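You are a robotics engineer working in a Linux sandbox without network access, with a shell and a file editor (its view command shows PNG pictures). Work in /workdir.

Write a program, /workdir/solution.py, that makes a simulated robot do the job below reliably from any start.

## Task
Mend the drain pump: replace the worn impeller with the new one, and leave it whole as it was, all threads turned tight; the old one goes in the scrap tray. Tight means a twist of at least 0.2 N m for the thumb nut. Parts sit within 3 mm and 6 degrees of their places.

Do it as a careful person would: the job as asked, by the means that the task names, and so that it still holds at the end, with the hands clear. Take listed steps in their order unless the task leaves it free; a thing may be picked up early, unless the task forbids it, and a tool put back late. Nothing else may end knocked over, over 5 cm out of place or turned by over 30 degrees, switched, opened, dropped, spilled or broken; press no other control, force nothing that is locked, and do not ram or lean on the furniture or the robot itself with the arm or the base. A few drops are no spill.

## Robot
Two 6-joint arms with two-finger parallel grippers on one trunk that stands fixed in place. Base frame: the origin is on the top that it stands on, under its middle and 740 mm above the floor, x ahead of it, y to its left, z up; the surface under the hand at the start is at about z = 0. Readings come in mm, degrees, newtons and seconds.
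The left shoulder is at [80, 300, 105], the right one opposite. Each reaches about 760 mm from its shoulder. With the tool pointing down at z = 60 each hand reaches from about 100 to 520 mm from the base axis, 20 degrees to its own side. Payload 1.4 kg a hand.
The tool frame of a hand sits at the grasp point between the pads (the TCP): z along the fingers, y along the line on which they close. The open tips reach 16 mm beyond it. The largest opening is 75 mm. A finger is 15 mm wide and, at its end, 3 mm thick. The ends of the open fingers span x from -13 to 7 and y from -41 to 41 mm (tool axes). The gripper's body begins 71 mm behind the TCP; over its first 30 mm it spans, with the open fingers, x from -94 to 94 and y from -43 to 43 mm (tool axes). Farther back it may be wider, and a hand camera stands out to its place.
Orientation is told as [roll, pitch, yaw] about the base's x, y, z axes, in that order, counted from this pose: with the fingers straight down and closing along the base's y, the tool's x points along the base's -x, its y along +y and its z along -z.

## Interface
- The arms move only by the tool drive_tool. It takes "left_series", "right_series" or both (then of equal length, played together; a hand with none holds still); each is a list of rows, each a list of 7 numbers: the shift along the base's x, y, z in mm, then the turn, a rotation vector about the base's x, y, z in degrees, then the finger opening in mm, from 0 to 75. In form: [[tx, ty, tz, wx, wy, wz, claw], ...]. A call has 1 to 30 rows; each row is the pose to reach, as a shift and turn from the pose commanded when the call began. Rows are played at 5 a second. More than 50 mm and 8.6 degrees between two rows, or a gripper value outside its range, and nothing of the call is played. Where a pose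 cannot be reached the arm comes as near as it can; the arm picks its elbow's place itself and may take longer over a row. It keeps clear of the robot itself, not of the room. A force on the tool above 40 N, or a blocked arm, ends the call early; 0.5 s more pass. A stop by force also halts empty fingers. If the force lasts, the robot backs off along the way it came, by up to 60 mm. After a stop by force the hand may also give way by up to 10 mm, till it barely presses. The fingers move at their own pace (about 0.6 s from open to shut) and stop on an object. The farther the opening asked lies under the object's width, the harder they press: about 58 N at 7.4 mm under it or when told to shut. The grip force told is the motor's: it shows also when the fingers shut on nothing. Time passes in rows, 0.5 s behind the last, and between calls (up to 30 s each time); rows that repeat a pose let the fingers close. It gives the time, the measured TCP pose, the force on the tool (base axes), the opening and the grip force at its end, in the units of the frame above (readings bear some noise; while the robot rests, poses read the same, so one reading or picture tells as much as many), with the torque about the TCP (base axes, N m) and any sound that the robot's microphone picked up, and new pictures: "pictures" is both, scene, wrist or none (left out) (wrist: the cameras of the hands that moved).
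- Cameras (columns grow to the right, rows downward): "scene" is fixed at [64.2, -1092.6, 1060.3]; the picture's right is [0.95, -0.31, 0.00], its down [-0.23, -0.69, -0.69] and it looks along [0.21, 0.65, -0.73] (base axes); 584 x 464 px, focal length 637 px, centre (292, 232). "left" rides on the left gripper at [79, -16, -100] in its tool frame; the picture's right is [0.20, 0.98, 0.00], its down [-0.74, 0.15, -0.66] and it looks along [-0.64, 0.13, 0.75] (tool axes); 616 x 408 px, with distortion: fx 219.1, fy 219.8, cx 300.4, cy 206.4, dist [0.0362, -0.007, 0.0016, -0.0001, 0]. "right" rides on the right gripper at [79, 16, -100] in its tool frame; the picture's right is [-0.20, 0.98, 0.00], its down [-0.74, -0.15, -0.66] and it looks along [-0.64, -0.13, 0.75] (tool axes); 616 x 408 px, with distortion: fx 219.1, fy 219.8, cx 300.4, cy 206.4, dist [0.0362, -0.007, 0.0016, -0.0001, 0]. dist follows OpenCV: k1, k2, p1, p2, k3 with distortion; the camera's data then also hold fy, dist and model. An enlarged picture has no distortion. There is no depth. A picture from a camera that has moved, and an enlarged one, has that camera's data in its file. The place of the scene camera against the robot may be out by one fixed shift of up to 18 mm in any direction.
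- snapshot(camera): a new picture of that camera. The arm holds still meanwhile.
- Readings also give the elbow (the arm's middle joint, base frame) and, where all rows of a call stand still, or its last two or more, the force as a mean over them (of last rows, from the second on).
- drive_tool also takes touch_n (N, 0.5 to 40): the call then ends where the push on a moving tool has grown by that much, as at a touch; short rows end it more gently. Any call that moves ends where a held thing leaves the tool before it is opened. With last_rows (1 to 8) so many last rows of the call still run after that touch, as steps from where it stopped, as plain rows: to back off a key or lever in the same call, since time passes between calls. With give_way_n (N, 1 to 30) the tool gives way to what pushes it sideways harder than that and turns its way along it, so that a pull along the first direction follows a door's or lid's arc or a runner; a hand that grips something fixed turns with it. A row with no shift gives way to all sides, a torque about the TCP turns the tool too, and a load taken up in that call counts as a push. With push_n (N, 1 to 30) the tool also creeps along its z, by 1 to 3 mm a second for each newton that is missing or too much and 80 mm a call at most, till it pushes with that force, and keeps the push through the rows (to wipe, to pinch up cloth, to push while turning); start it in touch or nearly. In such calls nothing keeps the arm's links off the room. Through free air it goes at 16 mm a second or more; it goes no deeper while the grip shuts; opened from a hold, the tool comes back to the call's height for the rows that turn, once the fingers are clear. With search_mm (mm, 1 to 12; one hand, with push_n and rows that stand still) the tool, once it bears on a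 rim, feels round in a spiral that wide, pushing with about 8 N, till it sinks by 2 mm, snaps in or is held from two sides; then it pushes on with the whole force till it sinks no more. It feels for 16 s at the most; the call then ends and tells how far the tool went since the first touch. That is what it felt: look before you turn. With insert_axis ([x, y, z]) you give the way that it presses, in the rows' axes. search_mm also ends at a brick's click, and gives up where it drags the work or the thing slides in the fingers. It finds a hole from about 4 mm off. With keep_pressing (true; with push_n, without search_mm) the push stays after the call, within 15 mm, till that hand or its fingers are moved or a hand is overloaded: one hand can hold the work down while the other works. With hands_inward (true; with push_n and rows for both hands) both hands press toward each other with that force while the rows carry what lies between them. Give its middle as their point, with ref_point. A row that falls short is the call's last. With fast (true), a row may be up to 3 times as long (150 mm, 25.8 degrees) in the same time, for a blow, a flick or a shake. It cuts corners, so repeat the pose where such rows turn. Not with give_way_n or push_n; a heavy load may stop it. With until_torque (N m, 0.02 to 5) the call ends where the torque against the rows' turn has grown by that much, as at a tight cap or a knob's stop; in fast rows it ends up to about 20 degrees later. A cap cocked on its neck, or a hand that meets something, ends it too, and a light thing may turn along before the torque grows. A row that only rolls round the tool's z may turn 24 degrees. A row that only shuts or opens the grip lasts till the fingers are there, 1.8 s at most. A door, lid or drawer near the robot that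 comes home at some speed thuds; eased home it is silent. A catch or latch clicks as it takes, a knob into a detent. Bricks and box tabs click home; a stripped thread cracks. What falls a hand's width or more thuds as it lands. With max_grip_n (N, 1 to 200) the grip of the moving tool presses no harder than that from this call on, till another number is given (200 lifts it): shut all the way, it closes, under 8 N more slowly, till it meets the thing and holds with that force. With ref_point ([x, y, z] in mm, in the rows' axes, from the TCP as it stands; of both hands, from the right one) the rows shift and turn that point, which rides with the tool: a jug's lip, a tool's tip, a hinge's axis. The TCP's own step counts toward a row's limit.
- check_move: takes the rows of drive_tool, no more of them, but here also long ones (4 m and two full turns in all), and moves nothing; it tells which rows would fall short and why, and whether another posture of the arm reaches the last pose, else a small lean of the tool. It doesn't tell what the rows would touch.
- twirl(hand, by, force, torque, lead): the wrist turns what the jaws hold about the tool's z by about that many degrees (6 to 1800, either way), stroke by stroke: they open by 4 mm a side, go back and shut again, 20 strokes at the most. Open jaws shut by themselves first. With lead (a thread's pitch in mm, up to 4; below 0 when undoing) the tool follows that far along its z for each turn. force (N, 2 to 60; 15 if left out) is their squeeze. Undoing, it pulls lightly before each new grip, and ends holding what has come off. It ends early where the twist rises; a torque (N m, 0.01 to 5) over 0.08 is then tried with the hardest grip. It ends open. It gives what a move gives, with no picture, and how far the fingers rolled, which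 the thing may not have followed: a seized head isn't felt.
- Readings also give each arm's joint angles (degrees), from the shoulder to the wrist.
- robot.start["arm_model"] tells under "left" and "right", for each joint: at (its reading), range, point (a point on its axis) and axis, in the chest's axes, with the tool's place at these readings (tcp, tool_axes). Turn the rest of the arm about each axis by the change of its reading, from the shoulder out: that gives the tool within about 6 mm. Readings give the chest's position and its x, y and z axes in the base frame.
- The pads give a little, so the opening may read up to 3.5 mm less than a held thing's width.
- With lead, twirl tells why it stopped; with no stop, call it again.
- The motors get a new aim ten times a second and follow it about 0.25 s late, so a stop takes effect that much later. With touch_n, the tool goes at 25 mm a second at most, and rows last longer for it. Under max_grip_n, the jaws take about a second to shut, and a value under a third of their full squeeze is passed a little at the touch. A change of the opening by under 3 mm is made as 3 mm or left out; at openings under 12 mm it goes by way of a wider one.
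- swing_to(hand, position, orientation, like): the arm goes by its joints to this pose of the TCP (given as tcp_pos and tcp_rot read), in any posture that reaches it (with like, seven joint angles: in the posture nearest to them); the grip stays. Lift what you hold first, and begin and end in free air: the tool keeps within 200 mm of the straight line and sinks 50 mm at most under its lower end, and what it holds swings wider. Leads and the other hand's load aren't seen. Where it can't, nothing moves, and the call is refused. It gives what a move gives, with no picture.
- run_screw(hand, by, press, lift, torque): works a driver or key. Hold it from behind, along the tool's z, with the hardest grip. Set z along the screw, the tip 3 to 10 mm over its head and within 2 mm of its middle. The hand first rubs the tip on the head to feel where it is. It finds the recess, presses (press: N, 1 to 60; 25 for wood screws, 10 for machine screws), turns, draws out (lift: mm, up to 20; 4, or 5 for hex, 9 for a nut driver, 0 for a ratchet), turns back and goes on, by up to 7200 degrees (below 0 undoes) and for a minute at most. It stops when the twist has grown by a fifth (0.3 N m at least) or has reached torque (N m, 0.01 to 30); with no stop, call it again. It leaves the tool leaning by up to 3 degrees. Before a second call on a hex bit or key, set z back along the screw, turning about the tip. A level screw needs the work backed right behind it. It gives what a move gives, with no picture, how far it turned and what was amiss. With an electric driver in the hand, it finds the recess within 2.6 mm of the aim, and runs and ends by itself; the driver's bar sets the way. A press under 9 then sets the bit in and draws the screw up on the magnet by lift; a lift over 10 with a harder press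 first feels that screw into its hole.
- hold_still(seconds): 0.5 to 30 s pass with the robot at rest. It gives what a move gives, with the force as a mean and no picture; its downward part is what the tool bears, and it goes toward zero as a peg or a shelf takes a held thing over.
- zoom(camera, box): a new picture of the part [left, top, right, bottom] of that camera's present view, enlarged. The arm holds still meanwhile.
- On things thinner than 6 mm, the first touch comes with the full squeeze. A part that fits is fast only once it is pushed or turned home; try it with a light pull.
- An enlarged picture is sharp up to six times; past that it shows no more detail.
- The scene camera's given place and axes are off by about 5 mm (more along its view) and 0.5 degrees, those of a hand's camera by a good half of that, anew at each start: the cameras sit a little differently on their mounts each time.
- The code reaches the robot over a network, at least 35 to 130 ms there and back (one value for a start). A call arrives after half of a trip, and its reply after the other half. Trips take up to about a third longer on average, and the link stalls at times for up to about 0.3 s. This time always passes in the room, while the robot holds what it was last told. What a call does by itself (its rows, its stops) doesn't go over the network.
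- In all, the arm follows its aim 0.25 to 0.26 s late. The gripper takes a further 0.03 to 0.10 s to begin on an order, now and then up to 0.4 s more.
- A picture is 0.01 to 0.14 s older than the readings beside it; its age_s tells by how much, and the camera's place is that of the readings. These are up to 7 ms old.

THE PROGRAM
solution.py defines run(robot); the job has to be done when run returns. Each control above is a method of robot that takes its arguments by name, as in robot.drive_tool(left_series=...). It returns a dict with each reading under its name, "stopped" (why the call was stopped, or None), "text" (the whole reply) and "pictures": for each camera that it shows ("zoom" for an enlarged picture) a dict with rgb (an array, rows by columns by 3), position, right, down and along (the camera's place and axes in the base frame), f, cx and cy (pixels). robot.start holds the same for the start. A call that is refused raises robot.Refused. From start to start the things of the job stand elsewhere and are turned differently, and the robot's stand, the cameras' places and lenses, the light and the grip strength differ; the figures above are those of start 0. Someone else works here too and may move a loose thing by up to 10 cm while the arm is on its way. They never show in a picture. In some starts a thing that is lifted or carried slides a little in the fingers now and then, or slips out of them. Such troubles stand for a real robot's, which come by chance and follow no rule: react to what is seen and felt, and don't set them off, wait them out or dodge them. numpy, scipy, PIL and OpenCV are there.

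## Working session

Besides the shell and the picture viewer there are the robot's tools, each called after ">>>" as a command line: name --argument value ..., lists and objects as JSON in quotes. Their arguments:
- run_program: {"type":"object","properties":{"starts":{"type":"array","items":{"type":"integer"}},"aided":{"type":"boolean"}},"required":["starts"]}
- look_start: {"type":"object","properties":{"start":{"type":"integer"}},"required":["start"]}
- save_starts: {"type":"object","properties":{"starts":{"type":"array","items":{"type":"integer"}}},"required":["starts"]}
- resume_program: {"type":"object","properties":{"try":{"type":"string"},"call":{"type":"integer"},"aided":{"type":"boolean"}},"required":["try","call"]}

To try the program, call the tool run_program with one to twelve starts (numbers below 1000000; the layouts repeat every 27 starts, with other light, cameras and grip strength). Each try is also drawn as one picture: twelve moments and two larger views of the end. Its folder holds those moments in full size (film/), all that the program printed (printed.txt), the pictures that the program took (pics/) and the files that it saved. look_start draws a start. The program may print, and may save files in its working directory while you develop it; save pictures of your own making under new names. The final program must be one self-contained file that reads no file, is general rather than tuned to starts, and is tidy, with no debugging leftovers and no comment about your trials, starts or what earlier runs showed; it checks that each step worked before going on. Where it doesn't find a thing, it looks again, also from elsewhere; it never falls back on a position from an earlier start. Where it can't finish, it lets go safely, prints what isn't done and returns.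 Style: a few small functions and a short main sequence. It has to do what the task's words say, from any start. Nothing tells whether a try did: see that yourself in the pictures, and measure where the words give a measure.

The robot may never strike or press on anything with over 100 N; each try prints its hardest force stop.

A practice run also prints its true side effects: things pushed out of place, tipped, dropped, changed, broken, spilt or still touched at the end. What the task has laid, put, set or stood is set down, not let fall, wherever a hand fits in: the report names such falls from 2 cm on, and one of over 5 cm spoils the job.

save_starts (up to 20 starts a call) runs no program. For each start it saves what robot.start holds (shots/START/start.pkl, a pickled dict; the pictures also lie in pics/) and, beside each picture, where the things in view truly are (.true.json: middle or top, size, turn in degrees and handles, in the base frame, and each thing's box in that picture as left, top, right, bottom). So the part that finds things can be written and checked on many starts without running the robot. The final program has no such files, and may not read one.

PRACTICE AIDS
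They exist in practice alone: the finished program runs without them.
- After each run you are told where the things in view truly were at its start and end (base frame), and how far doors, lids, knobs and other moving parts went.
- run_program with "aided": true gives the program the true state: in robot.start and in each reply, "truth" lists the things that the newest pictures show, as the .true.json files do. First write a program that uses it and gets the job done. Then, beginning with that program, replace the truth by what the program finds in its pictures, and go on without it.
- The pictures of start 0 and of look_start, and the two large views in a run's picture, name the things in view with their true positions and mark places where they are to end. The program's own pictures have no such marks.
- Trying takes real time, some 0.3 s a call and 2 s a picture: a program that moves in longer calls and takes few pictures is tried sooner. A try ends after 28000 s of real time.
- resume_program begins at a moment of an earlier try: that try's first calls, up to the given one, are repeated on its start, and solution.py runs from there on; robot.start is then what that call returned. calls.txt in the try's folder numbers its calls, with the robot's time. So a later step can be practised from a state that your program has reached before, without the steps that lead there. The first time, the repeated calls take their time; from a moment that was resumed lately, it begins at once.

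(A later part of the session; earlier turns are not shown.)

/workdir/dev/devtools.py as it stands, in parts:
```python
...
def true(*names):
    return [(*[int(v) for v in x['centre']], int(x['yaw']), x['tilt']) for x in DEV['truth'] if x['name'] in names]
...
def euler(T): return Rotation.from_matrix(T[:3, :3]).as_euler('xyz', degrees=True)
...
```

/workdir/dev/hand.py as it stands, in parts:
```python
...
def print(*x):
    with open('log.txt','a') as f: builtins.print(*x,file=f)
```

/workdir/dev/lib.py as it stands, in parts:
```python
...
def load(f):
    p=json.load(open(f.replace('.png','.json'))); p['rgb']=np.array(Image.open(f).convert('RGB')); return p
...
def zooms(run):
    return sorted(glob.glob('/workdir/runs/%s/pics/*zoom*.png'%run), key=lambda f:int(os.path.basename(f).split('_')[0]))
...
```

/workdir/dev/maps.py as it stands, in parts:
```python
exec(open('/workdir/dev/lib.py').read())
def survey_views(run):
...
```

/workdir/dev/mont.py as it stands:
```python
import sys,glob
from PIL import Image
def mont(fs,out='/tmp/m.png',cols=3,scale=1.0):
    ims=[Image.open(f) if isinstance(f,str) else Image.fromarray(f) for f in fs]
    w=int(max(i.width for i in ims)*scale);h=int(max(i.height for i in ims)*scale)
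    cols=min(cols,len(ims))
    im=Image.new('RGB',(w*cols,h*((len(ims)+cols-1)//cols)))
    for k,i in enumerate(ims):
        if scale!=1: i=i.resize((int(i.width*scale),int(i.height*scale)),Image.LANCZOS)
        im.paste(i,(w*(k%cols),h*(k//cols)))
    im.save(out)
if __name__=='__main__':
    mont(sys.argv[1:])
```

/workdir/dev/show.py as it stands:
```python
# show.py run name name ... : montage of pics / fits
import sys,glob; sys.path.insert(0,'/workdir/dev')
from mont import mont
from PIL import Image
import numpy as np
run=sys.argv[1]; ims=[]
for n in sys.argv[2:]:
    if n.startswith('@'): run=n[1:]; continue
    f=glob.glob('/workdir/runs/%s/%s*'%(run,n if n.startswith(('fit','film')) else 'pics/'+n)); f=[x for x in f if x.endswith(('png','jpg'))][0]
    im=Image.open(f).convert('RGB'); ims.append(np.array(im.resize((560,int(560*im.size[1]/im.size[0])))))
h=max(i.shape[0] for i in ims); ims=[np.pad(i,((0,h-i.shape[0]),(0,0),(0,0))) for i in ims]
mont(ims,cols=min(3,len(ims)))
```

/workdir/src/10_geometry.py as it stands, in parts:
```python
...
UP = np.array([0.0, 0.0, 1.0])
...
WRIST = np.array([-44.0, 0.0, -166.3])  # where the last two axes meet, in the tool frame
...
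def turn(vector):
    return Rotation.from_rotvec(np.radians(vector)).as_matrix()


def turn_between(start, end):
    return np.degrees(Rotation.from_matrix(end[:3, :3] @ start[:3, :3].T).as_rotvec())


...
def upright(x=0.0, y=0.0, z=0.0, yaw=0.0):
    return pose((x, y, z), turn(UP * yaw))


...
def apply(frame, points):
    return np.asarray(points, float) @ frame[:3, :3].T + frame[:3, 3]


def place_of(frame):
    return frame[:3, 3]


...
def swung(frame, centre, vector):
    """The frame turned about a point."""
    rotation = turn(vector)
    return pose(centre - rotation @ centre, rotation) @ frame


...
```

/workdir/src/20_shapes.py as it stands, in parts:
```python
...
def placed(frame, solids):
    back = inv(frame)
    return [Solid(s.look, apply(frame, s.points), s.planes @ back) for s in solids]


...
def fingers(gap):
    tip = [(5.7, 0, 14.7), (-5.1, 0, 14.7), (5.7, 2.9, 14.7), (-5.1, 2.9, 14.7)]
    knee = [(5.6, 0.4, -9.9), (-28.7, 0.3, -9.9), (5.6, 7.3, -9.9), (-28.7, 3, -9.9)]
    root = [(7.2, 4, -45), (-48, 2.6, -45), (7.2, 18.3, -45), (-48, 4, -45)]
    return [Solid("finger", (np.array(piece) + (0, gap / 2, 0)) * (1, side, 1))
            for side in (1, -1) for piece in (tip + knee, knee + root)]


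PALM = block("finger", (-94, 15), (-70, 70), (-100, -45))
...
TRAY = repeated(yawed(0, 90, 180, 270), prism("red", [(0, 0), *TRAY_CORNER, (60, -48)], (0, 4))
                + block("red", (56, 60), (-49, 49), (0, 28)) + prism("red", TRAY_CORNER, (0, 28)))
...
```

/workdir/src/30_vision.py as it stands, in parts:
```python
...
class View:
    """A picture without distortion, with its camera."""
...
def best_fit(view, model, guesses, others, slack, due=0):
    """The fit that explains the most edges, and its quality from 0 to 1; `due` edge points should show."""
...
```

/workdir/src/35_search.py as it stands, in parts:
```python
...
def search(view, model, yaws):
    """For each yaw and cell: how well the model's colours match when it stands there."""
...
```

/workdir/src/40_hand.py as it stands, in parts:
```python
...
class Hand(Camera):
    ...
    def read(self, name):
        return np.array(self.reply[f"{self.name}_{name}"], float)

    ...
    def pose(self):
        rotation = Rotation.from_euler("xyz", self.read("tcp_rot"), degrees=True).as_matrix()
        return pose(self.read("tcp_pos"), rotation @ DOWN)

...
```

View /tmp/m.png

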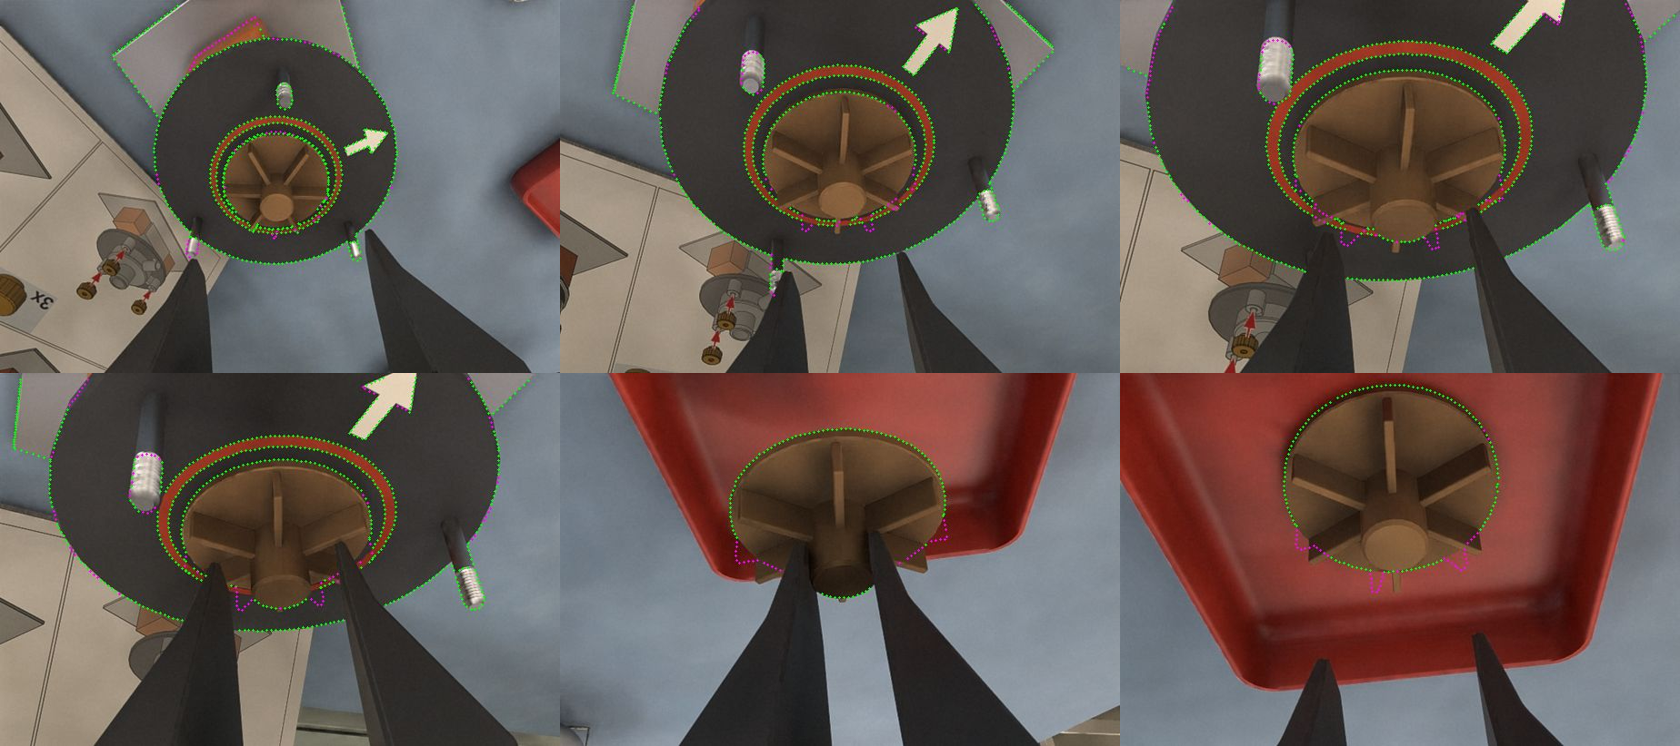

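```bash
cd /workdir; for d in runs/03[0-7]_*; do awk -v d=$d '/^STEP study worn/{p=1;next} /^STEP/{p=0} p&&/see/{print d, $0}' $d/log.txt 2>/dev/null | tail -2; done | python3 -c "
import sys,re
rows={}
for l in sys.stdin:
    d=l.split()[0]; 
    m=re.findall(r'\[([^\]]*)\]',l); t=re.findall(r'\(([^)]*)\)',l)
    if len(m)<2 or not t: continue
    yaw=float(m[1].split()[-1]); tr=[float(v) for v in t[-1].split(',')]
    q=re.search(r' (0\.\d+|1\.0) \[',l).group(1)
    rows.setdefault(d,{})['worn' if 'worn' in l else 'pump']=(yaw,tr[3],q)
w=lambda a:(a+30)%60-30
for d,r in rows.items():
    if len(r)==2: print(d,'true rel',round(w(r['worn'][1]-r['pump'][1])),'raw',round(r['worn'][1]-r['pump'][1]),'seen rel',round(w(r['worn'][0]-r['pump'][0]),1), r['worn'][2])
"
```

```text
runs/030_start0 true rel 0 raw 0 seen rel -0.1 0.89
runs/030_start19 true rel 0 raw 0 seen rel 0.1 0.85
runs/030_start5 true rel 0 raw 0 seen rel 0.0 0.88
runs/032_start0 true rel 0 raw 0 seen rel -0.1 0.91
runs/032_start10 true rel 0 raw 0 seen rel 0.0 0.87
runs/032_start13 true rel 0 raw 0 seen rel -0.1 0.91
runs/032_start16 true rel 0 raw 0 seen rel -0.1 0.89
runs/032_start17 true rel 0 raw 0 seen rel -0.1 0.91
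runs/032_start21 true rel 0 raw 0 seen rel -0.1 0.83
runs/032_start23 true rel 0 raw 0 seen rel 0.1 0.88
runs/032_start24 true rel 0 raw 0 seen rel 0.3 0.91
runs/032_start26 true rel 0 raw 0 seen rel -0.1 0.88
runs/032_start6 true rel 0 raw 0 seen rel 0.1 0.9
runs/032_start8 true rel 0 raw 0 seen rel -0.2 0.89
runs/032_start9 true rel 0 raw 0 seen rel -0.1 0.91
runs/033_start55 true rel 0 raw 0 seen rel 0.2 0.91
runs/033_start56 true rel 0 raw 0 seen rel 0.1 0.89
runs/033_start57 true rel 0 raw 0 seen rel -0.4 0.91
runs/033_start61 true rel 0 raw 0 seen rel 0.1 0.85
runs/033_start65 true rel 0 raw 0 seen rel -0.1 0.9
runs/033_start69 true rel 0 raw 0 seen rel 0.2 0.91
runs/033_start72 true rel 0 raw 0 seen rel 0.0 0.91
runs/033_start74 true rel 0 raw 0 seen rel 0.0 0.91
runs/033_start76 true rel 0 raw 0 seen rel -0.1 0.88
runs/033_start85 true rel 0 raw 0 seen rel 0.2 0.89
runs/037_start100 true rel 0 raw 0 seen rel -0.2 0.9
runs/037_start103 true rel 0 raw 0 seen rel 0.0 0.89
runs/037_start104 true rel 0 raw 0 seen rel -30.0 0.81
runs/037_start107 true rel 0 raw 0 seen rel 0.0 0.9
runs/037_start110 true rel 0 raw 0 seen rel 0.2 0.91
runs/037_start79 true rel 0 raw 0 seen rel -0.3 0.88
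runs/037_start86 true rel 0 raw 0 seen rel -0.1 0.88
runs/037_start88 true rel 0 raw 0 seen rel 0.2 0.89
runs/037_start90 true rel 0 raw 0 seen rel -0.1 0.89
runs/037_start93 true rel 0 raw 0 seen rel 0.1 0.91
runs/037_start95 true rel 0 raw 0 seen rel -0.1 0.9
runs/037_start98 true rel 0 raw 0 seen rel 0.1 0.91
```

```bash
cd /workdir; awk '/STEP scrap worn impeller call 818/{p=1} p{print}' runs/037_start93/log.txt | cut -c1-200 | head -70
```

```text
STEP scrap worn impeller call 818 2216
 plan worn impeller 1.77 right
 travel right level 150 [480.8 -37.7  70.2] [32.6 57.4 29.  81.3 86.1  8.9]
    . 819 1236.5 r 24 [473.  -41.9  79.5] lag [-4.  -2.9  1. ] F [-5.5 -3.1 -0.2] T [-4  3  8] gap 75.0 0.0  
   see 244 scrap tray 0.13 [475.2 -45.9 -35.7] [-0.9  1.6 30.4] (475, -25, 14, -69, 0)
TROUBLE the scrap tray is not where it should be
    . 821 1238.2 r 1 [476.1 -39.5  78.5] lag [-0.9 -0.5 -0. ] F [3.5 3.6 2.1] T [-9  6  3] gap 75.0 0.2  
    . 822 1239.0 r 1 [476.7 -39.9 120. ] lag [ 0.3 -0.6 -3.2] F [5.1 3.5 1.3] T [ 3 -7  6] gap 75.0 0.0 True 
    . 823 1239.8 r 0 [477.5 -38.  128.1] lag [1.1 1.3 4.9] F [-8.  -5.8 -3.7] T [ 4 -3 -2] gap 75.0 0.1 sync 
   candidate [530.  30.   0.] 0.69
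   spot 245 scrap tray 0.63 [518.2 -12.2 -14.4] [-2.5  1.2 22.3] (475, -25, 14, -69, 0)
   candidate [555. -25.   0.] 0.51
   spot 246 scrap tray 0.23 [521.6 -22.1  -2.4] [-0.   0.2 21.4] (475, -25, 14, -69, 0)
   candidate [515. -70.   0.] 0.46
   spot 247 scrap tray 0.86 [481.1 -39.7  -1. ] [-1.9  5.3 23. ] (475, -25, 14, -69, 0)
STEP scrap worn impeller call 827 2228
 plan worn impeller 3.22 right
 travel right level 90 [482.7 -37.2  76.1] [31.6 47.6 46.3 68.8 92.2 -5.7]
    . 828 1243.9 r 7 [479.5 -39.7  91.5] lag [0.4 0.3 7.4] F [-6.  -3.7 -0.8] T [ 0 -1 -5] gap 75.0 0.1  
   see 248 scrap tray 0.3 [475.4 -33.7  27.7] [-1.7  3.9 21.5] (475, -25, 14, -69, 0)
TROUBLE the scrap tray is not where it should be
    . 830 1246.3 r 1 [479.  -40.3  90.3] lag [-0.1 -0.3  6.2] F [-8.7 -5.2 -3.3] T [ 0 -5 -3] gap 75.0 0.0  
    . 831 1247.1 r 1 [478.6 -41.  127. ] lag [-0.4 -0.9 -2. ] F [-2.2 -1.  -1. ] T [ 3 -3 -7] gap 75.0 0.0  
    . 832 1247.8 r 0 [474.4 -42.7 110.2] lag [ -4.6  -2.6 -18.8] F [7.5 5.4 1.9] T [-4 11  0] gap 75.0 0.1 sync 
   candidate [455. -35.   0.] 0.61
   spot 249 scrap tray 0.57 [416.1 -68.2  -6.3] [ 0.6  0.9 26.1] (475, -25, 14, -69, 0)
   candidate [445.  25.   0.] 0.41
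   spot 250 scrap tray 0.06 [438.3  17.5  -1.4] [ 0.   0.  13.7] (475, -25, 14, -69, 0)
   candidate [430. -90.   0.] 0.36
   spot 251 scrap tray 0.57 [433.5 -59.2   0.2] [ 0.6 -0.1 26.2] (475, -25, 14, -69, 0)
 travel right level 90 [ 270.  -296.7  200. ] [  0.9 -15.1  97.6  82.6  90.   -0. ]
    . 837 1253.0 r 16 [ 261.3 -296.7  199. ] lag [-4.4  0.  -9.2] F [-1.1  0.  -4.4] T [ 3 -8 -1] gap 75.0 0.1  
   candidate [535.  65.   0.] 0.6
   spot 252 scrap tray 0.36 [563.3  60.3   2.9] [ 1.   0.4 29.6] (475, -25, 14, -69, 0)
   candidate [645. 125.   0.] 0.55
   spot 253 scrap tray 0.17 [621.2 102.6 -10.9] [-0.5 -0.3 20.4] (475, -25, 14, -69, 0)
   candidate [585. 115.   0.] 0.51
   spot 254 scrap tray 0.12 [555.6 101.5  -9.5] [ 0.5 -0.2 24.6] (475, -25, 14, -69, 0)
 travel right level 90 [ 257.3 -228.2  200. ] [ 20.  -15.1  97.6  82.6  90.   -0. ]
    . 842 1256.4 r 7 [ 249.1 -231.   205. ] lag [-4.2 -1.4 -3.2] F [ 0.3 -1.9 -3. ] T [ 4 -3  8] gap 75.0 0.1  
   candidate [405. -35.   0.] 0.64
   spot 255 scrap tray 0.62 [452.6 -33.5 -30.2] [-0.7 -0.7 23.3] (475, -25, 14, -69, 0)
   candidate [420. -95.   0.] 0.47
   spot 256 scrap tray 0.48 [422.2 -48.7   3.6] [-0.6  0.2 23.3] (475, -25, 14, -69, 0)
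   candidate [430.  20.   0.] 0.44
   spot 257 scrap tray 0.28 [440.2 -24.4  -9.2] [ 0.4 -0.3 46.6] (475, -25, 14, -69, 0)
 travel right level 90 [ 195.  -139.1  200. ] [ 50.  -15.1  97.6  82.6  90.    0. ]
    . 847 1260.6 r 10 [ 189.9 -147.3  205. ] lag [-2.3 -4.9 -3.2] F [-0.4 -2.2 -2.6] T [-1  2  9] gap 75.0 0.1  
   candidate [430. -25.   0.] 0.58
   spot 258 scrap tray 0.49 [443.3 -54.9   3.4] [-2.1 -0.6 25. ] (475, -25, 14, -69, 0)
   candidate [ 440. -110.    0.] 0.44
   spot 259 scrap tray 0.34 [446.4 -70.    6.6] [-1.8  0.  25.5] (475, -25, 14, -69, 0)
   candidate [370. -30.   0.] 0.4
   spot 260 scrap tray 0.19 [413.2 -14.7  10. ] [ 0.2  0.2 27.9] (475, -25, 14, -69, 0)
 travel right level 90 [ 270.  -296.7  200. ] [  0.9 -15.1  97.6  82.6  90.   -0. ]
    . 852 1265.1 r 12 [ 264.1 -299.4  207.5] lag [-1.6 -2.7 -0.7] F [-0.7  1.1  0.3] T [-2  2 -7] gap 75.0 0.1  
    . 853 1267.2 r 7 [ 309.4 -299.   371.1] lag [-1.4 -3.  -0.1] F [0.3 1.7 4.2] T [-4 12 -7] gap 75.0 0.1 True 
    . 854 1269.2 l 7 [263.5 296.5 206.9] lag [-2.2 -0.3 -1.3] F [-0.6 -1.2 -0.5] T [ 6 -7  4] gap 37.8 0.0 True 
 travel left level 210 [270.  296.7 200. ] [ -0.9 -15.1  97.6  82.6  90.    0. ]
    . 855 1271.3 l 7 [264.7 296.3 207.4] lag [-1.  -0.5 -0.8] F [ 3.9 -0.6  4.2] T [4 7 4] gap 37.8 0.1  
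   candidate [505. -15.   0.] 0.71
   spot 261 scrap tray 0.91 [494.  -41.9  13.4] [-1.7 -0.9 21.3] (475, -25, 14, -69, 0)
STEP scrap worn impeller call 857 2265
 plan worn impeller 4.76 left
 travel left level 210 [493.  -40.5  90.6] [-38.3  58.2  24.9  71.5  93.7 -13.9]
    . 858 1277.1 l 20 [489.1 -38.1 101.9] lag [ 1.2 -0.2  4.1] F [-7.   6.3 -2.7] T [ 0 -8 -3] gap 74.8 0.1  
   see 262 scrap tray 0.83 [478.  -39.8  11.5] [-3.9  0.8 20.5] (475, -25, 14, -69, 0)
   see 263 worn impeller 0.52 [474.9 -40.7  11.9] [ -2.5  -1.4 -38.9] (475, -28, 16, -39, 0)
TROUBLE the worn impeller is not where it should be
    . 861 1279.7 l 1 [488.  -37.1 100.5] lag [0.1 0.8 2.7] F [-6.   6.  -2.2] T [-3 -6 -1] gap 74.8 0.0  
```

```bash
cd /workdir; python3 dev/show.py 037_start93 fit244 fit247 fit248 fit262 fit263 film/11; grep -n "scrap tray\|see.*worn" runs/037_start93/log.txt | sed -n 1,22p | cut -c1-170
```

```text
15:   spot 4 scrap tray 0.25 [478.2 -10.4  12.7] [-0.8 -0.  21. ] (475, -25, 14, -69, 0)
17:   spot 5 scrap tray 0.18 [473.1   1.8  12.2] [-0.1 -0.1 23. ] (475, -25, 14, -69, 0)
30:   spot 11 scrap tray 0.71 [484.2 -52.1   6.5] [-2.3  1.2 20.8] (475, -25, 14, -69, 0)
468:   see 91 worn impeller 0.91 [ 242.3 -109.7   69.8] [ -6.3  -1.7 -54.6] (237, -88, 82, -57, 0)
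474:   see 92 worn impeller 0.91 [ 242.9 -110.1   65.3] [ -6.2  -2.2 -54.7] (237, -88, 82, -57, 0)
478:   see 93 worn impeller 0.95 [ 244.6 -107.1   65.4] [ -6.2  -2.4 -54.5] (237, -88, 82, -57, 0)
482:   see 94 worn impeller 0.92 [ 244.6 -106.9   65.5] [ -6.3  -2.2 -54.7] (237, -88, 82, -57, 0)
486:   see 95 worn impeller 0.92 [ 245.9 -105.7   65.9] [ -6.1  -2.2 -54.8] (237, -88, 82, -57, 0)
493:   see 96 scrap tray 0.66 [480.5 -39.7  -6.9] [-1.9  2.2 23.3] (475, -25, 14, -69, 0)
494:   see 97 worn impeller 0.92 [485.2 -52.   58. ] [ -2.8  -0.9 -39.3] (477, -41, 75, -41, 4)
508:   see 98 worn impeller 0.92 [479.2 -39.1  -1.7] [ -5.4   1.  -37.1] (475, -28, 16, -39, 0)
1372:   see 244 scrap tray 0.13 [475.2 -45.9 -35.7] [-0.9  1.6 30.4] (475, -25, 14, -69, 0)
1373:TROUBLE the scrap tray is not where it should be
1378:   spot 245 scrap tray 0.63 [518.2 -12.2 -14.4] [-2.5  1.2 22.3] (475, -25, 14, -69, 0)
1380:   spot 246 scrap tray 0.23 [521.6 -22.1  -2.4] [-0.   0.2 21.4] (475, -25, 14, -69, 0)
1382:   spot 247 scrap tray 0.86 [481.1 -39.7  -1. ] [-1.9  5.3 23. ] (475, -25, 14, -69, 0)
1387:   see 248 scrap tray 0.3 [475.4 -33.7  27.7] [-1.7  3.9 21.5] (475, -25, 14, -69, 0)
1388:TROUBLE the scrap tray is not where it should be
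1393:   spot 249 scrap tray 0.57 [416.1 -68.2  -6.3] [ 0.6  0.9 26.1] (475, -25, 14, -69, 0)
1395:   spot 250 scrap tray 0.06 [438.3  17.5  -1.4] [ 0.   0.  13.7] (475, -25, 14, -69, 0)
1397:   spot 251 scrap tray 0.57 [433.5 -59.2   0.2] [ 0.6 -0.1 26.2] (475, -25, 14, -69, 0)
1401:   spot 252 scrap tray 0.36 [563.3  60.3   2.9] [ 1.   0.4 29.6] (475, -25, 14, -69, 0)
```

View /tmp/m.png

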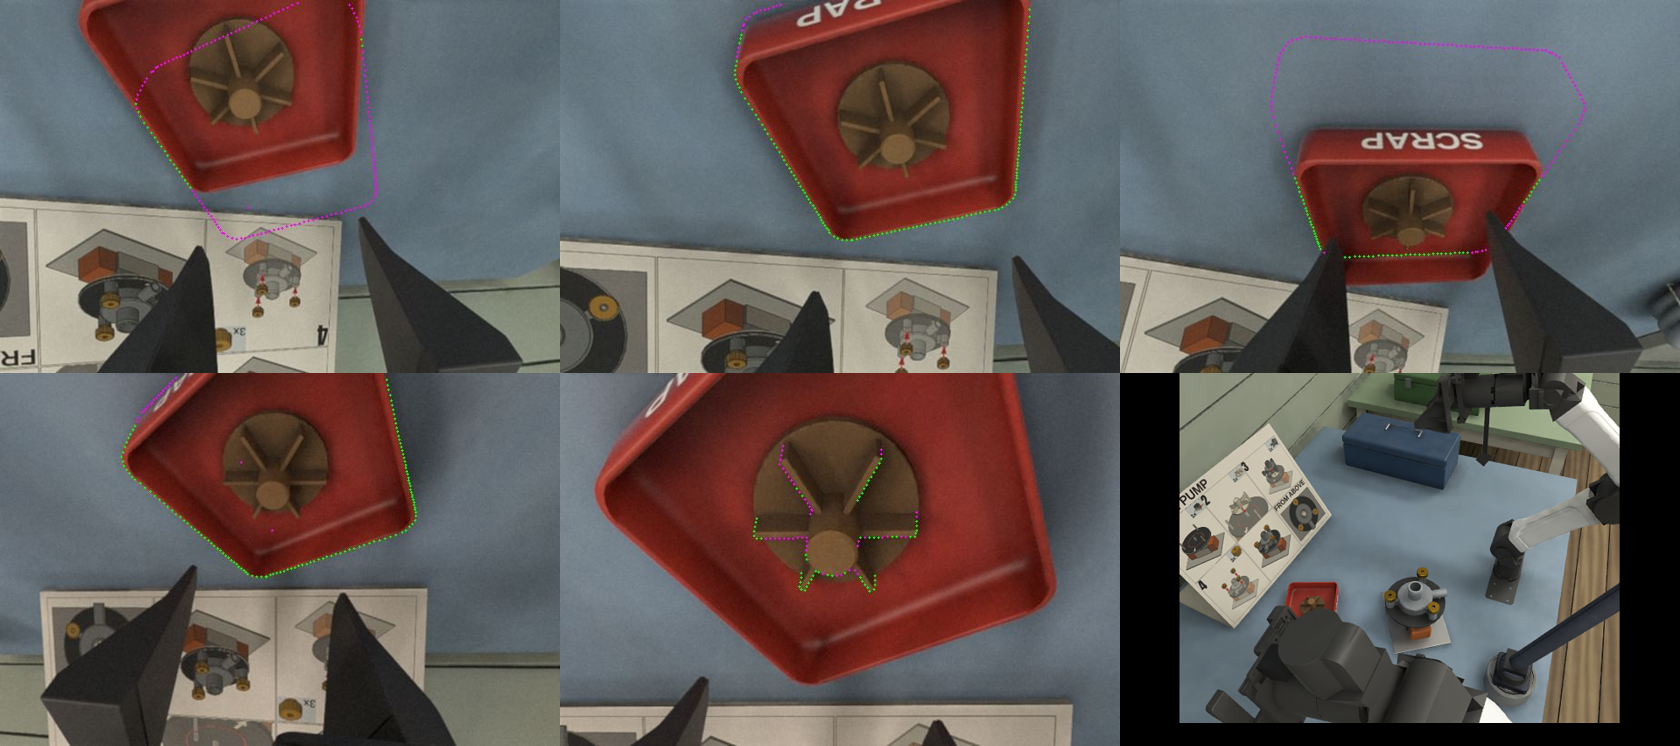

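```bash
cd /workdir; cat dev/lib.py | head -60; sed -n 1,12p runs/037_start93/calls.txt | cut -c1-200; grep -n "zoom" runs/037_start93/calls.txt | awk -F: '$1>845 && $1<905' | cut -c1-160; sed -n 488,510p runs/037_start93/log.txt | cut -c1-170
```

```text
# offline helpers: exec(open('dev/lib.py').read())
import glob,json,sys,os
sys.path.insert(0,'/workdir/dev')
for _f in sorted(glob.glob('/workdir/src/*.py'))+['/workdir/dev/devtools.py']: exec(compile(open(_f).read(),_f,'exec'))
from mont import mont
from scipy.optimize import least_squares
def note(*x): print(*[round(float(v), 2) if isinstance(v, (float, np.floating)) else v for v in x])
def mark(view,points,agree):
    im=getattr(view,'im',None)
    if im is None: im=view.im=view.rgb.copy()
    for u,g in zip(view.pixel(points),agree): cv2.circle(im,(int(round(u[0])),int(round(u[1]))),1,(0,255,0) if g else (255,0,255),-1)
def load(f):
    p=json.load(open(f.replace('.png','.json'))); p['rgb']=np.array(Image.open(f).convert('RGB')); return p
def bundle(views,build,D,free,rounds=4,slack=(12,4,4),cols=3):
    """views: [View, guess, others]"""
    for it in range(rounds):
        m=build(D); data=[]
        for v in views:
            v[0].im=None
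            T,q=fit(v[0],m,v[1],v[2],slack if it==0 else (2,1,1)); v[1]=T
            if it in (0,rounds-1): print(place_of(T),euler(T),round(q,2))
            sol=placed(T,m); pts,nor,st=visible_edges(v[0],sol,list(v[2])); px=v[0].pixel(pts)
            off,tr=nearest_edges(edge_response(v[0],px,nor,st,10),np.zeros(len(pts)),4 if it<rounds-2 else 2)
            # reference: nearest hull edge of owner
            refs=[]
            cand=[]
            for i,s in enumerate(sol):
                ring=cv2.convexHull(v[0].pixel(s.points).astype(np.float32),returnPoints=False)[:,0]
                cand+=[(i,a,b) for a,b in zip(ring,np.roll(ring,-1))]
            A=np.array([sol[i].points[a] for i,a,b in cand]);B=np.array([sol[i].points[b] for i,a,b in cand])
            for p in pts:
                t=(((p-A)*(B-A)).sum(1)/(((B-A)**2).sum(1)+1e-9)).clip(0,1); k=norm(A+(B-A)*t[:,None]-p,axis=1).argmin(); refs.append((*cand[k],t[k]))
            data.append((refs,px+nor*off[:,None],nor,tr))
        cache={}
        def res(x):
            key=tuple(x[:len(free)])
            if key not in cache:
                m=build({**D,**dict(zip(free,x))}); cache[key]=[np.array([m[i].points[a]*(1-t)+m[i].points[b]*t for i,a,b,t in d[0]]) for d in data]
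            out=[]
            for j,(v,(refs,tg,nor,tr)) in enumerate(zip(views,data)):
                c=x[len(free)+6*j:][:6]; T=pose(c[:3])@swung(v[1],apply(v[1],np.mean(cache[key][j],0)),c[3:])
                out.append(((v[0].pixel(apply(T,cache[key][j]))-tg)*nor).sum(1)*tr)
            return np.concatenate(out+[(x[:len(free)]-[D[k] for k in free])*.5])
        if free:
            s=least_squares(res,np.r_[[D[k] for k in free],np.zeros(6*len(views))],loss='cauchy',f_scale=1.,max_nfev=8,x_scale=1.)
            D.update(zip(free,s.x)); print({k:round(float(D[k]),2) for k in free})
    mont([v[0].im for v in views],cols=cols)
def look_at(view,u,v,r=3): return (view.looks[v-r:v+r+1,u-r:u+r+1].mean((0,1))/LOOK_WEIGHT).round(2).tolist()

DEV['n']=0
def zooms(run):
    return sorted(glob.glob('/workdir/runs/%s/pics/*zoom*.png'%run), key=lambda f:int(os.path.basename(f).split('_')[0]))
import re
def nums(s): return [float(v) for v in re.findall(r'-?\d+\.?\d*', s)]
def seen(run):
    """list of (n, name, q, frame, line index), lines"""
    L=open('/workdir/runs/%s/log.txt'%run).read().split('\n'); out=[]
    for i,l in enumerate(L):
        m=re.match(r'   (see|spot) (\d+) ([a-z ]+) ([\d.]+) \[(.*?)\] \[(.*?)\]',l)
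        if m: out.append((int(m[2]),m[3],float(m[4]),pose(nums(m[5]),Rotation.from_euler('xyz',nums(m[6]),degrees=True).as_matrix()),i))
1 1.2 s drive_tool
2 2.8 s drive_tool
3 3.6 s swing_to
4 4.8 s drive_tool
5 6.2 s drive_tool
6 7.0 s swing_to
7 8.9 s drive_tool
8 9.0 s zoom
9 9.1 s snapshot
10 9.2 s snapshot
11 9.5 s zoom
12 17.7 s zoom
846:846 1257.6 s zoom
849:849 1260.8 s zoom
850:850 1261.4 s zoom
851:851 1261.8 s zoom
857:857 1271.5 s zoom
859:859 1277.2 s zoom
860:860 1278.1 s zoom
865:865 1281.5 s zoom
866:866 1281.7 s zoom
869:869 1286.5 s zoom
870:870 1286.8 s zoom
873:873 1289.3 s zoom
874:874 1289.5 s zoom
877:877 1292.7 s zoom
878:878 1293.0 s zoom
879:879 1293.2 s zoom
885:885 1302.6 s zoom
886:886 1302.8 s zoom
887:887 1303.0 s zoom
890:890 1305.4 s zoom
891:891 1305.6 s zoom
892:892 1305.8 s zoom
895:895 1308.8 s zoom
896:896 1309.0 s zoom
897:897 1309.2 s zoom
901:901 1314.5 s zoom
902:902 1314.7 s zoom
903:903 1314.9 s zoom
    . 306 545.2 r 3 [ 241.8 -106.4  104.7] lag [-1.   0.5 -0.4] F [ 0.7 -1.4 -2.6] T [ 3 -5 11] gap 17.6 53.9  
  lift 9.7
    . 307 547.0 r 6 [ 241.5 -106.7  125. ] lag [-1.3  0.2 -0.1] F [ 1.1  0.6 -0.8] T [ 1 -3  7] gap 17.6 54.0  
 travel right level 150 [482.8 -52.4  81.2] [ 30.6  48.4  43.3  73.4  94.  -20.1]
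    . 308 550.5 r 13 [482.6 -55.   89.8] lag [2.7 0.7 0.5] F [5.9 3.4 2. ] T [-6  3  5] gap 17.6 54.1  
   see 96 scrap tray 0.66 [480.5 -39.7  -6.9] [-1.9  2.2 23.3] (475, -25, 14, -69, 0)
   see 97 worn impeller 0.92 [485.2 -52.   58. ] [ -2.8  -0.9 -39.3] (477, -41, 75, -41, 4)
    . 311 553.8 r 7 [478.  -42.5  47.4] lag [-0.2  0.4  2.6] F [5.9 2.3 2.6] T [-13   2   5] gap 17.6 54.3  
    . 312 554.6 r 1 [477.8 -42.2  42.3] lag [-0.4  0.7  0.5] F [4.2 3.1 1.5] T [-9  2  0] gap 17.6 53.3  
    . 313 555.4 r 1 [477.8 -42.5  40. ] lag [-0.4  0.4  1.2] F [5.2 2.3 1.9] T [-11   8   2] gap 17.6 53.9  
    . 314 556.2 r 1 [477.9 -42.4  37.4] lag [-0.3  0.5  1.6] F [0.4 0.5 1.3] T [-10   2   3] gap 17.6 53.5  
    . 315 557.0 r 1 [477.3 -42.6  33.5] lag [-0.9  0.3  0.7] F [2.3 0.3 2.1] T [-12  -2   5] gap 17.6 54.2  
    . 316 557.8 r 1 [478.  -42.3  31.3] lag [-0.2  0.6  1.5] F [-3.6 -2.1  0.7] T [-3 -2  0] gap 17.6 53.5  
    . 317 558.6 r 1 [477.8 -42.3  29.4] lag [-0.4  0.6  2.6] F [-1.6 -0.2  1.9] T [-5  5  2] gap 17.6 54.0  
    . 318 559.4 r 1 [477.5 -42.3  29.4] lag [-0.7  0.6  5.6] F [1.9 1.7 3.5] T [-9 10  1] gap 17.6 54.5  
    . 319 560.1 r 1 [477.3 -42.3  29.3] lag [-0.9  0.6  8.5] F [5.3 2.8 6.8] T [-7 13  3] gap 17.6 53.8  
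    . 320 560.9 r 1 [477.  -42.3  29.2] lag [-1.2  0.6 11.4] F [4.4 2.4 7.4] T [-11  17   3] gap 17.6 54.1  
    . 321 561.7 r 1 [477.2 -42.   29.7] lag [-1.   0.9  5.1] F [2.6 2.1 0.6] T [-3 -4  5] gap 17.6 54.1  
    . 322 562.7 r 1 [477.2 -42.1  29.4] lag [-1.   0.8  4.8] F [ 0.  -0.2  0.9] T [-2  4 -1] gap 34.4 0.1  
    . 323 564.1 r 4 [476.9 -42.5  47.8] lag [-1.3  0.4 -3.8] F [-4.9 -3.5 -1.9] T [-2 -7  4] gap 34.4 0.1  
   see 98 worn impeller 0.92 [479.2 -39.1  -1.7] [ -5.4   1.  -37.1] (475, -28, 16, -39, 0)
STEP mount new impeller call 324 978
 plan new impeller 2.01 right
```

```bash
cd /workdir; ls runs/037_start93/pics | grep zoom.png | sort -n | awk -F_ '$1>1085 && $1<1300' | tr '\n' ' ' | cut -c1-600; echo; ls runs/037_start93/pics | sort -n | tail -4; cat > /tmp/t.py <<'E'
exec(open('/workdir/dev/lib.py').read())
Z=zooms('037_start93'); print(len(Z))
for i,f in enumerate(Z):
    p=json.load(open(f.replace('.png','.json')))
    if i in range(240,250): print(i,f,p)
E
python3 /tmp/t.py | cut -c1-330
```

```text
1087_zoom.png 1088_zoom.png 1091_zoom.png 1092_zoom.png 1093_zoom.png 1096_zoom.png 1097_zoom.png 1098_zoom.png 1104_zoom.png 1105_zoom.png 1108_zoom.png 1109_zoom.png 1110_zoom.png 1113_zoom.png 1114_zoom.png 1115_zoom.png 1119_zoom.png 1120_zoom.png 1121_zoom.png 1128_zoom.png 1129_zoom.png 1130_zoom.png 1133_zoom.png 1134_zoom.png 1135_zoom.png 1138_zoom.png 1139_zoom.png 1140_zoom.png 1146_zoom.png 1147_zoom.png 1150_zoom.png 1151_zoom.png 1152_zoom.png 1155_zoom.png 1156_zoom.png 1157_zoom.png 1161_zoom.png 1162_zoom.png 1163_zoom.png 1170_zoom.png 1171_zoom.png 1174_zoom.png 1175_zoom.pn

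1202_zoom.json
1202_zoom.png
1203_zoom.json
1203_zoom.png
396
240 /workdir/runs/037_start93/pics/847_zoom.png {'position': [287.2, -243.5, 198.4], 'right': [-0.9517, -0.2794, 0.1273], 'down': [-0.0935, 0.6587, 0.7466], 'along': [-0.2924, 0.6986, -0.653], 'f': 565.7, 'cx': 322.7, 'cy': 228.3, 'age_s': 0.017}
241 /workdir/runs/037_start93/pics/858_zoom.png {'position': [287.2, -243.2, 197.3], 'right': [-0.9531, -0.275, 0.1264], 'down': [-0.0916, 0.66, 0.7457], 'along': [-0.2884, 0.6992, -0.6543], 'f': 565.7, 'cx': 320.3, 'cy': 225.7, 'age_s': 0.019}
242 /workdir/runs/037_start93/pics/872_zoom.png {'position': [286.2, -244.8, 198.0], 'right': [-0.9515, -0.2792, 0.1295], 'down': [-0.0925, 0.6608, 0.7448], 'along': [-0.2935, 0.6967, -0.6546], 'f': 570.4, 'cx': 330.4, 'cy': 222.0, 'age_s': 0.025}
243 /workdir/runs/037_start93/pics/875_zoom.png {'position': [376.9, -61.6, 160.2], 'right': [-0.1976, 0.9803, 0.0038], 'down': [0.6005, 0.1179, 0.791], 'along': [0.7749, 0.1586, -0.6119], 'f': 328.9, 'cx': 307.0, 'cy': 299.6, 'age_s': 0.022}
244 /workdir/runs/037_start93/pics/880_zoom.png {'position': [372.7, -63.8, 198.4], 'right': [-0.2038, 0.9776, 0.053], 'down': [0.5038, 0.0583, 0.8619], 'along': [0.8395, 0.2023, -0.5043], 'f': 466.0, 'cx': 217.7, 'cy': 332.2, 'age_s': 0.038}
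245 /workdir/runs/037_start93/pics/881_zoom.png {'position': [372.3, -64.1, 197.8], 'right': [-0.2034, 0.9778, 0.0497], 'down': [0.5098, 0.0624, 0.858], 'along': [0.8359, 0.1999, -0.5112], 'f': 482.1, 'cx': 325.5, 'cy': 314.2, 'age_s': 0.037}
246 /workdir/runs/037_start93/pics/882_zoom.png {'position': [372.7, -64.1, 198.4], 'right': [-0.2038, 0.9777, 0.0515], 'down': [0.5064, 0.0602, 0.8602], 'along': [0.8379, 0.2015, -0.5074], 'f': 405.7, 'cx': 389.6, 'cy': 356.5, 'age_s': 0.023}
247 /workdir/runs/037_start93/pics/884_zoom.png {'position': [385.2, -92.4, 159.5], 'right': [-0.445, 0.893, 0.0679], 'down': [0.4852, 0.1766, 0.8564], 'along': [0.7528, 0.414, -0.5118], 'f': 315.5, 'cx': 318.4, 'cy': 290.0, 'age_s': 0.027}
248 /workdir/runs/037_start93/pics/889_zoom.png {'position': [385.9, -91.9, 189.0], 'right': [-0.4417, 0.895, 0.0625], 'down': [0.5266, 0.2023, 0.8258], 'along': [0.7264, 0.3977, -0.5606], 'f': 332.5, 'cx': 292.0, 'cy': 305.7, 'age_s': 0.038}
249 /workdir/runs/037_start93/pics/890_zoom.png {'position': [386.9, -91.1, 193.5], 'right': [-0.4436, 0.8938, 0.0657], 'down': [0.5044, 0.1884, 0.8427], 'along': [0.7408, 0.407, -0.5344], 'f': 364.7, 'cx': 186.5, 'cy': 334.9, 'age_s': 0.034}
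```

```bash
cd /workdir; cat > /tmp/t.py <<'E'
exec(open('/workdir/dev/lib.py').read())
import pickle
d=pickle.load(open('runs/037_start93/cell0818.pkl','rb'))
corr=d['cams'][1]['correction']; print(place_of(corr),euler(corr)); print(d['parts'][1]['local'].round(2))
ims=[]
for n in (875,882,884,889):
    v=View(load('runs/037_start93/pics/%d_zoom.png'%n),corr)
    G=[upright(480+dx,-40+dy,dz,22) for dx in (-30,0,30) for dy in (-20,20) for dz in (0,)]
    T,q=best_fit(v,TRAY,G,[],(18,18,2,4)); print(n,place_of(T),euler(T),q); ims.append(v.im)
mont(ims,cols=2)
E
python3 /tmp/t.py | cut -c1-330
```

```text
[-0.  -0.4 -5.5] [0. 0. 0.]
[[  0.9  -0.4   0.  480.5]
 [  0.4   0.9   0.1 -39.7]
 [ -0.   -0.    1.   -6.9]
 [  0.    0.    0.    1. ]]
875 [455.8 -63.1 -27.9] [ 0.3 -0.1 19.5] 0.2907801418439716
882 [481.  -39.8  -0.9] [-2.   5.3 23. ] 0.8580645161290322
884 [511.6 -18.2  27.5] [-0.3  0.4 23.2] 0.7295597484276729
889 [444.5 -64.3 -42.1] [ 0.2  0.1 17.6] 0.4
```

View /tmp/m.png

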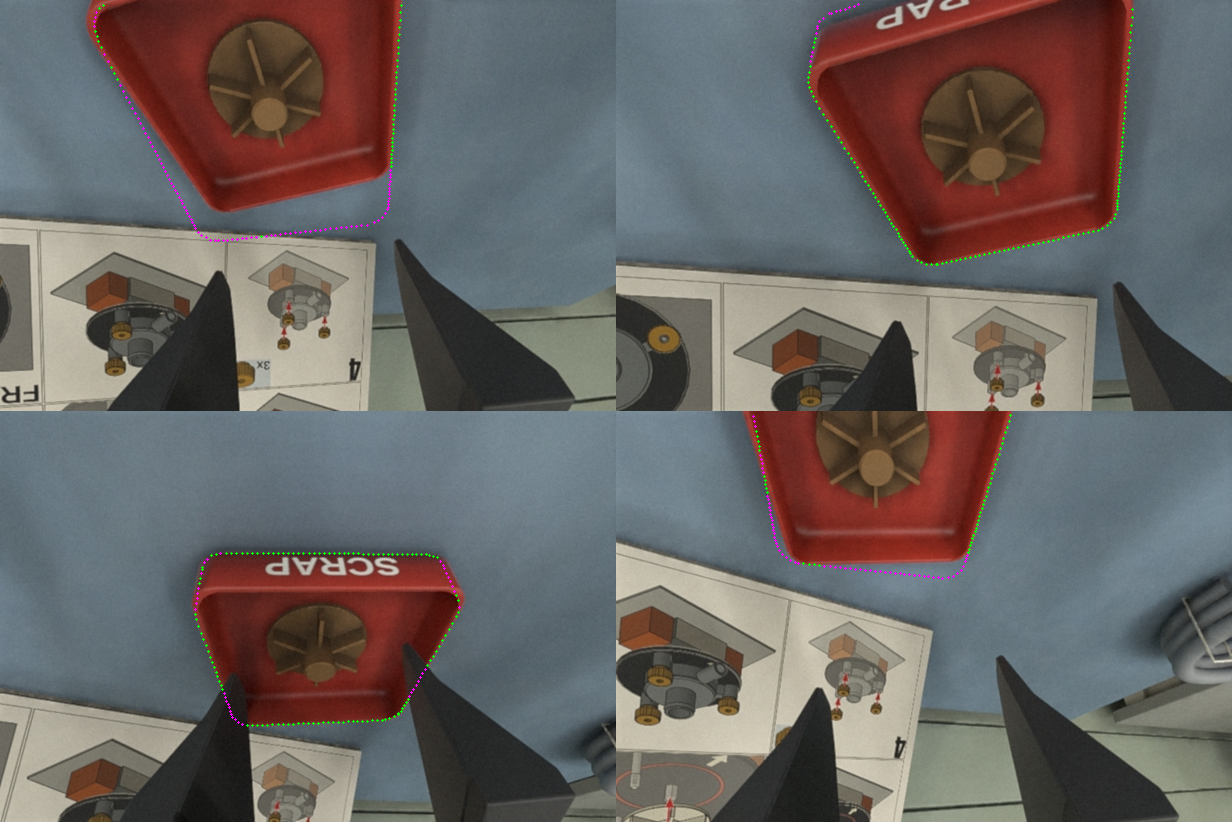

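```bash
cd /workdir; cat > /tmp/t.py <<'E'
import glob,json,os,numpy as np,sys
for run in sorted(glob.glob('/workdir/runs/03[2-7]_*')):
    P={}
    for f in glob.glob(run+'/pics/*.json'):
        b=os.path.basename(f)
        if 'true' in b or 'scene' in b: continue
        P[int(b.split('_')[0])]=json.load(open(f))
    bad=[];n=0
    for k in sorted(P):
        if k+1 in P:
            a,b=P[k],P[k+1]
            d=np.linalg.norm(np.subtract(a['position'],b['position'])); r=np.degrees(np.linalg.norm(np.subtract(a['along'],b['along'])))
            if d<30:
                n+=1
                if r>0.15: bad.append((k,round(float(r),1)))
    print(os.path.basename(run),n,len(bad),bad[:14])
E
python3 /tmp/t.py | cut -c1-260; sed -n 1345,1371p runs/037_start93/log.txt | cut -c1-150
```

```text
032_start0 50 0 []
032_start10 45 0 []
032_start13 50 1 [(706, 0.3)]
032_start16 46 0 []
032_start17 47 0 []
032_start21 37 0 []
032_start23 60 1 [(347, 0.4)]
032_start24 40 1 [(620, 0.3)]
032_start26 55 0 []
032_start6 51 2 [(141, 0.2), (385, 0.2)]
032_start8 52 0 []
032_start9 80 0 []
033_start55 42 0 []
033_start56 44 0 []
033_start57 49 1 [(314, 0.3)]
033_start61 49 1 [(632, 0.2)]
033_start65 47 0 []
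033_start66 30 0 []
033_start68 83 0 []
033_start69 45 1 [(330, 0.2)]
033_start72 54 1 [(290, 0.2)]
033_start74 42 0 []
033_start76 52 1 [(711, 0.2)]
033_start85 47 0 []
034_start55 0 0 []
035_start55 0 0 []
036_start55 0 0 []
037_start100 37 0 []
037_start103 50 0 []
037_start104 238 1 [(1254, 0.2)]
037_start107 41 0 []
037_start110 53 0 []
037_start79 63 2 [(402, 0.2), (650, 0.2)]
037_start86 51 0 []
037_start88 50 1 [(642, 0.2)]
037_start90 32 1 [(261, 0.3)]
037_start93 186 8 [(879, 0.3), (880, 0.5), (881, 0.3), (888, 0.4), (889, 1.8), (890, 0.7), (894, 0.2), (1087, 0.3)]
037_start95 43 0 []
037_start98 51 2 [(316, 0.2), (441, 0.2)]
   creep 20.0 0.18 1.2 [2.8 0.6 2. ] 24.8
    . 806 1218.3 r 1 [ 248.2 -157.7  110. ] lag [ 1.7  1.1 -0.8] F [2.1 1.2 2. ] T [-5  9 21] gap 24.4 51.5  
    . 807 1219.3 r 2 [ 248.2 -157.6  109.6] lag [2.4 1.6 6.8] F [2.9 1.9 7.5] T [ 3 15 22] gap 24.4 51.8  
   creep 20.0 0.15 1.02 [2.9 1.9 7.5] 24.4
    . 808 1220.3 r 2 [ 248.1 -157.7  109.5] lag [2.4 1.5 6.7] F [2.  0.8 6.9] T [ 8 20 27] gap 24.4 52.3  
   creep 22.0 0.2 1.47 [2.  0.8 6.9] 24.4
    . 809 1221.3 r 2 [ 248.1 -157.7  109.6] lag [2.5 1.6 6.8] F [1.3 1.1 6.3] T [ 4 19 34] gap 24.4 52.0  
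   creep 24.0 0.27 1.86 [1.3 1.1 6.3] 24.4
    . 810 1222.2 r 2 [ 247.9 -157.7  109.6] lag [2.5 1.6 6.8] F [1.4 1.  6.7] T [ 1  0 37] gap 24.4 51.9  
   creep 26.0 0.3 1.95 [1.4 1.  6.7] 24.4
    . 811 1223.2 r 2 [ 247.8 -157.6  109.5] lag [2.5 1.7 6.7] F [1.2 2.2 6.9] T [ 1 -3 42] gap 24.4 51.9  
   creep 28.0 0.35 2.43 [1.2 2.2 6.9] 24.4
    . 812 1224.2 r 2 [ 247.7 -157.7  109.5] lag [2.5 1.6 6.7] F [2.3 2.2 7.2] T [-3 13 41] gap 24.4 51.7  
   creep 30.0 0.34 2.51 [2.3 2.2 7.2] 24.4
    . 813 1225.2 r 2 [ 247.7 -157.8  109.6] lag [2.6 1.5 6.8] F [1.9 1.  7.3] T [-1 18 49] gap 24.4 52.2  
   creep 32.0 0.42 2.88 [1.9 1.  7.3] 24.4
    . 814 1226.1 r 1 [ 247.4 -157.6  110. ] lag [ 1.5  1.2 -0.8] F [-1.  -2.  -2.6] T [ 3  2 11] gap 24.4 52.0  
    . 815 1227.1 r 1 [ 247.1 -158.   110. ] lag [ 1.2  0.8 -0.8] F [-1.  -0.1 -1.6] T [  2 -12   7] gap 38.4 0.0  
    . 816 1228.5 r 4 [ 248.2 -159.1  110.5] lag [ 0.6 -0.7 -0.2] F [ 0.9 -0.7  1.1] T [ 0 10  5] gap 38.4 0.1 True 
   see 243 pump 0.79 [ 234.2 -106.    -3.7] [ -5.9  -0.2 -55.2] (237, -87, 51, -58, 0)
   see 243 thumb nut 0.9 [ 246.  -156.1   89. ] [  -1.2   -5.6 -130.1] (239, -143, 99, -46, 0)
  stroke 0.44 [1.4 0.9 0.3] 0.05 [(237, -87, 51, -58, 0)] (239, -143, 99, -46, 0) 2215
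    . 818 1230.4 r 4 [ 247.7 -159.1  141.3] lag [ 0.1 -0.7  0.6] F [-2.3 -3.6 -3.3] T [ 9 -3 10] gap 38.4 0.0  
STEP scrap worn impeller call 818 2216
 plan worn impeller 1.77 right
 travel right level 150 [480.8 -37.7  70.2] [32.6 57.4 29.  81.3 86.1  8.9]
    . 819 1236.5 r 24 [473.  -41.9  79.5] lag [-4.  -2.9  1. ] F [-5.5 -3.1 -0.2] T [-4  3  8] gap 75.0 0.0  
```

```bash
cd /workdir; cat > /tmp/t.py <<'E'
exec(open('/workdir/dev/lib.py').read())
import pickle
d=pickle.load(open('runs/037_start93/cell0818.pkl','rb'))
corr=d['cams'][1]['correction']; mount=d['cams'][1]['mount']
ims=[]
base=pose((480.5,-39.7,-6.9),Rotation.from_euler('xyz',[-1.9,2.2,23.3],degrees=True).as_matrix())
for n in (875,880,881,882,884,889,890,891):
    v=View(load('runs/037_start93/pics/%d_zoom.png'%n),corr)
    tool=v.camera@inv(corr)@inv(mount); w=apply(tool,WRIST)
    ax=turn(UP*32)@(0,1,0)
    G=[swung(base,w,ax*a) for a in range(-16,17,4)]
    T,q=best_fit(v,TRAY,G,placed(tool,fingers(75)),(10,10,5,4)); print(n,place_of(T),euler(T),round(q,2), 'rot',turn_between(base,T))
    F,q=best_fit(v,fingers(75),[tool],placed(tool,PALM),(3,3,.2,.2)); print('    fingers',place_of(inv(tool)@F),round(q,2))
    ims.append(v.im)
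mont(ims,cols=4)
E
python3 /tmp/t.py | cut -c1-330; python3 - <<'E'
import json
for n in (875,884):
    t=json.load(open('/workdir/runs/037_start93/pics/%d_zoom.true.json'%n)) if __import__('os').path.exists('/workdir/runs/037_start93/pics/%d_zoom.true.json'%n) else None
    print(t)
E
```

```text
875 [423.3 -81.8   2.8] [-2.3 19.7 23.5] 0.53 rot [-7.3 15.9  0.3]
    fingers [-0.1  0.5 -0.8] 0.8
880 [494.2 -29.9  12.4] [-1.6  3.6 23. ] 0.9 rot [-0.3  1.4 -0.3]
    fingers [-0.1  0.5 -0.5] 0.78
881 [482.8 -38.3  -0.2] [-2.1  5.9 23. ] 0.95 rot [-1.6  3.3 -0.3]
    fingers [-0.1  0.5 -0.5] 0.79
882 [481.6 -39.6  -1.1] [-2.1  6.  22.9] 0.84 rot [-1.7  3.4 -0.3]
    fingers [-0.1  0.4 -0.6] 0.83
884 [529.4 -18.   12.1] [ 0.3 -9.4 23.9] 0.65 rot [ 6.7 -9.8  0.8]
    fingers [ 0.   0.5 -0.8] 0.55
889 [421.4 -66.9  -7.5] [-3.9 15.  22.2] 0.59 rot [-6.8 11.  -0.8]
    fingers [-0.1  0.5 -0.9] 0.83
890 [426.3 -86.3   6.8] [-2.4 15.4 23.3] 0.8 rot [-5.7 11.9  0.1]
    fingers [-0.1  0.5 -0.9] 0.86
891 [457.  -56.8 -25.1] [-3.  11.  22.7] 0.93 rot [-4.4  7.7 -0.5]
    fingers [-0.1  0.5 -1. ] 0.87
None
None
```

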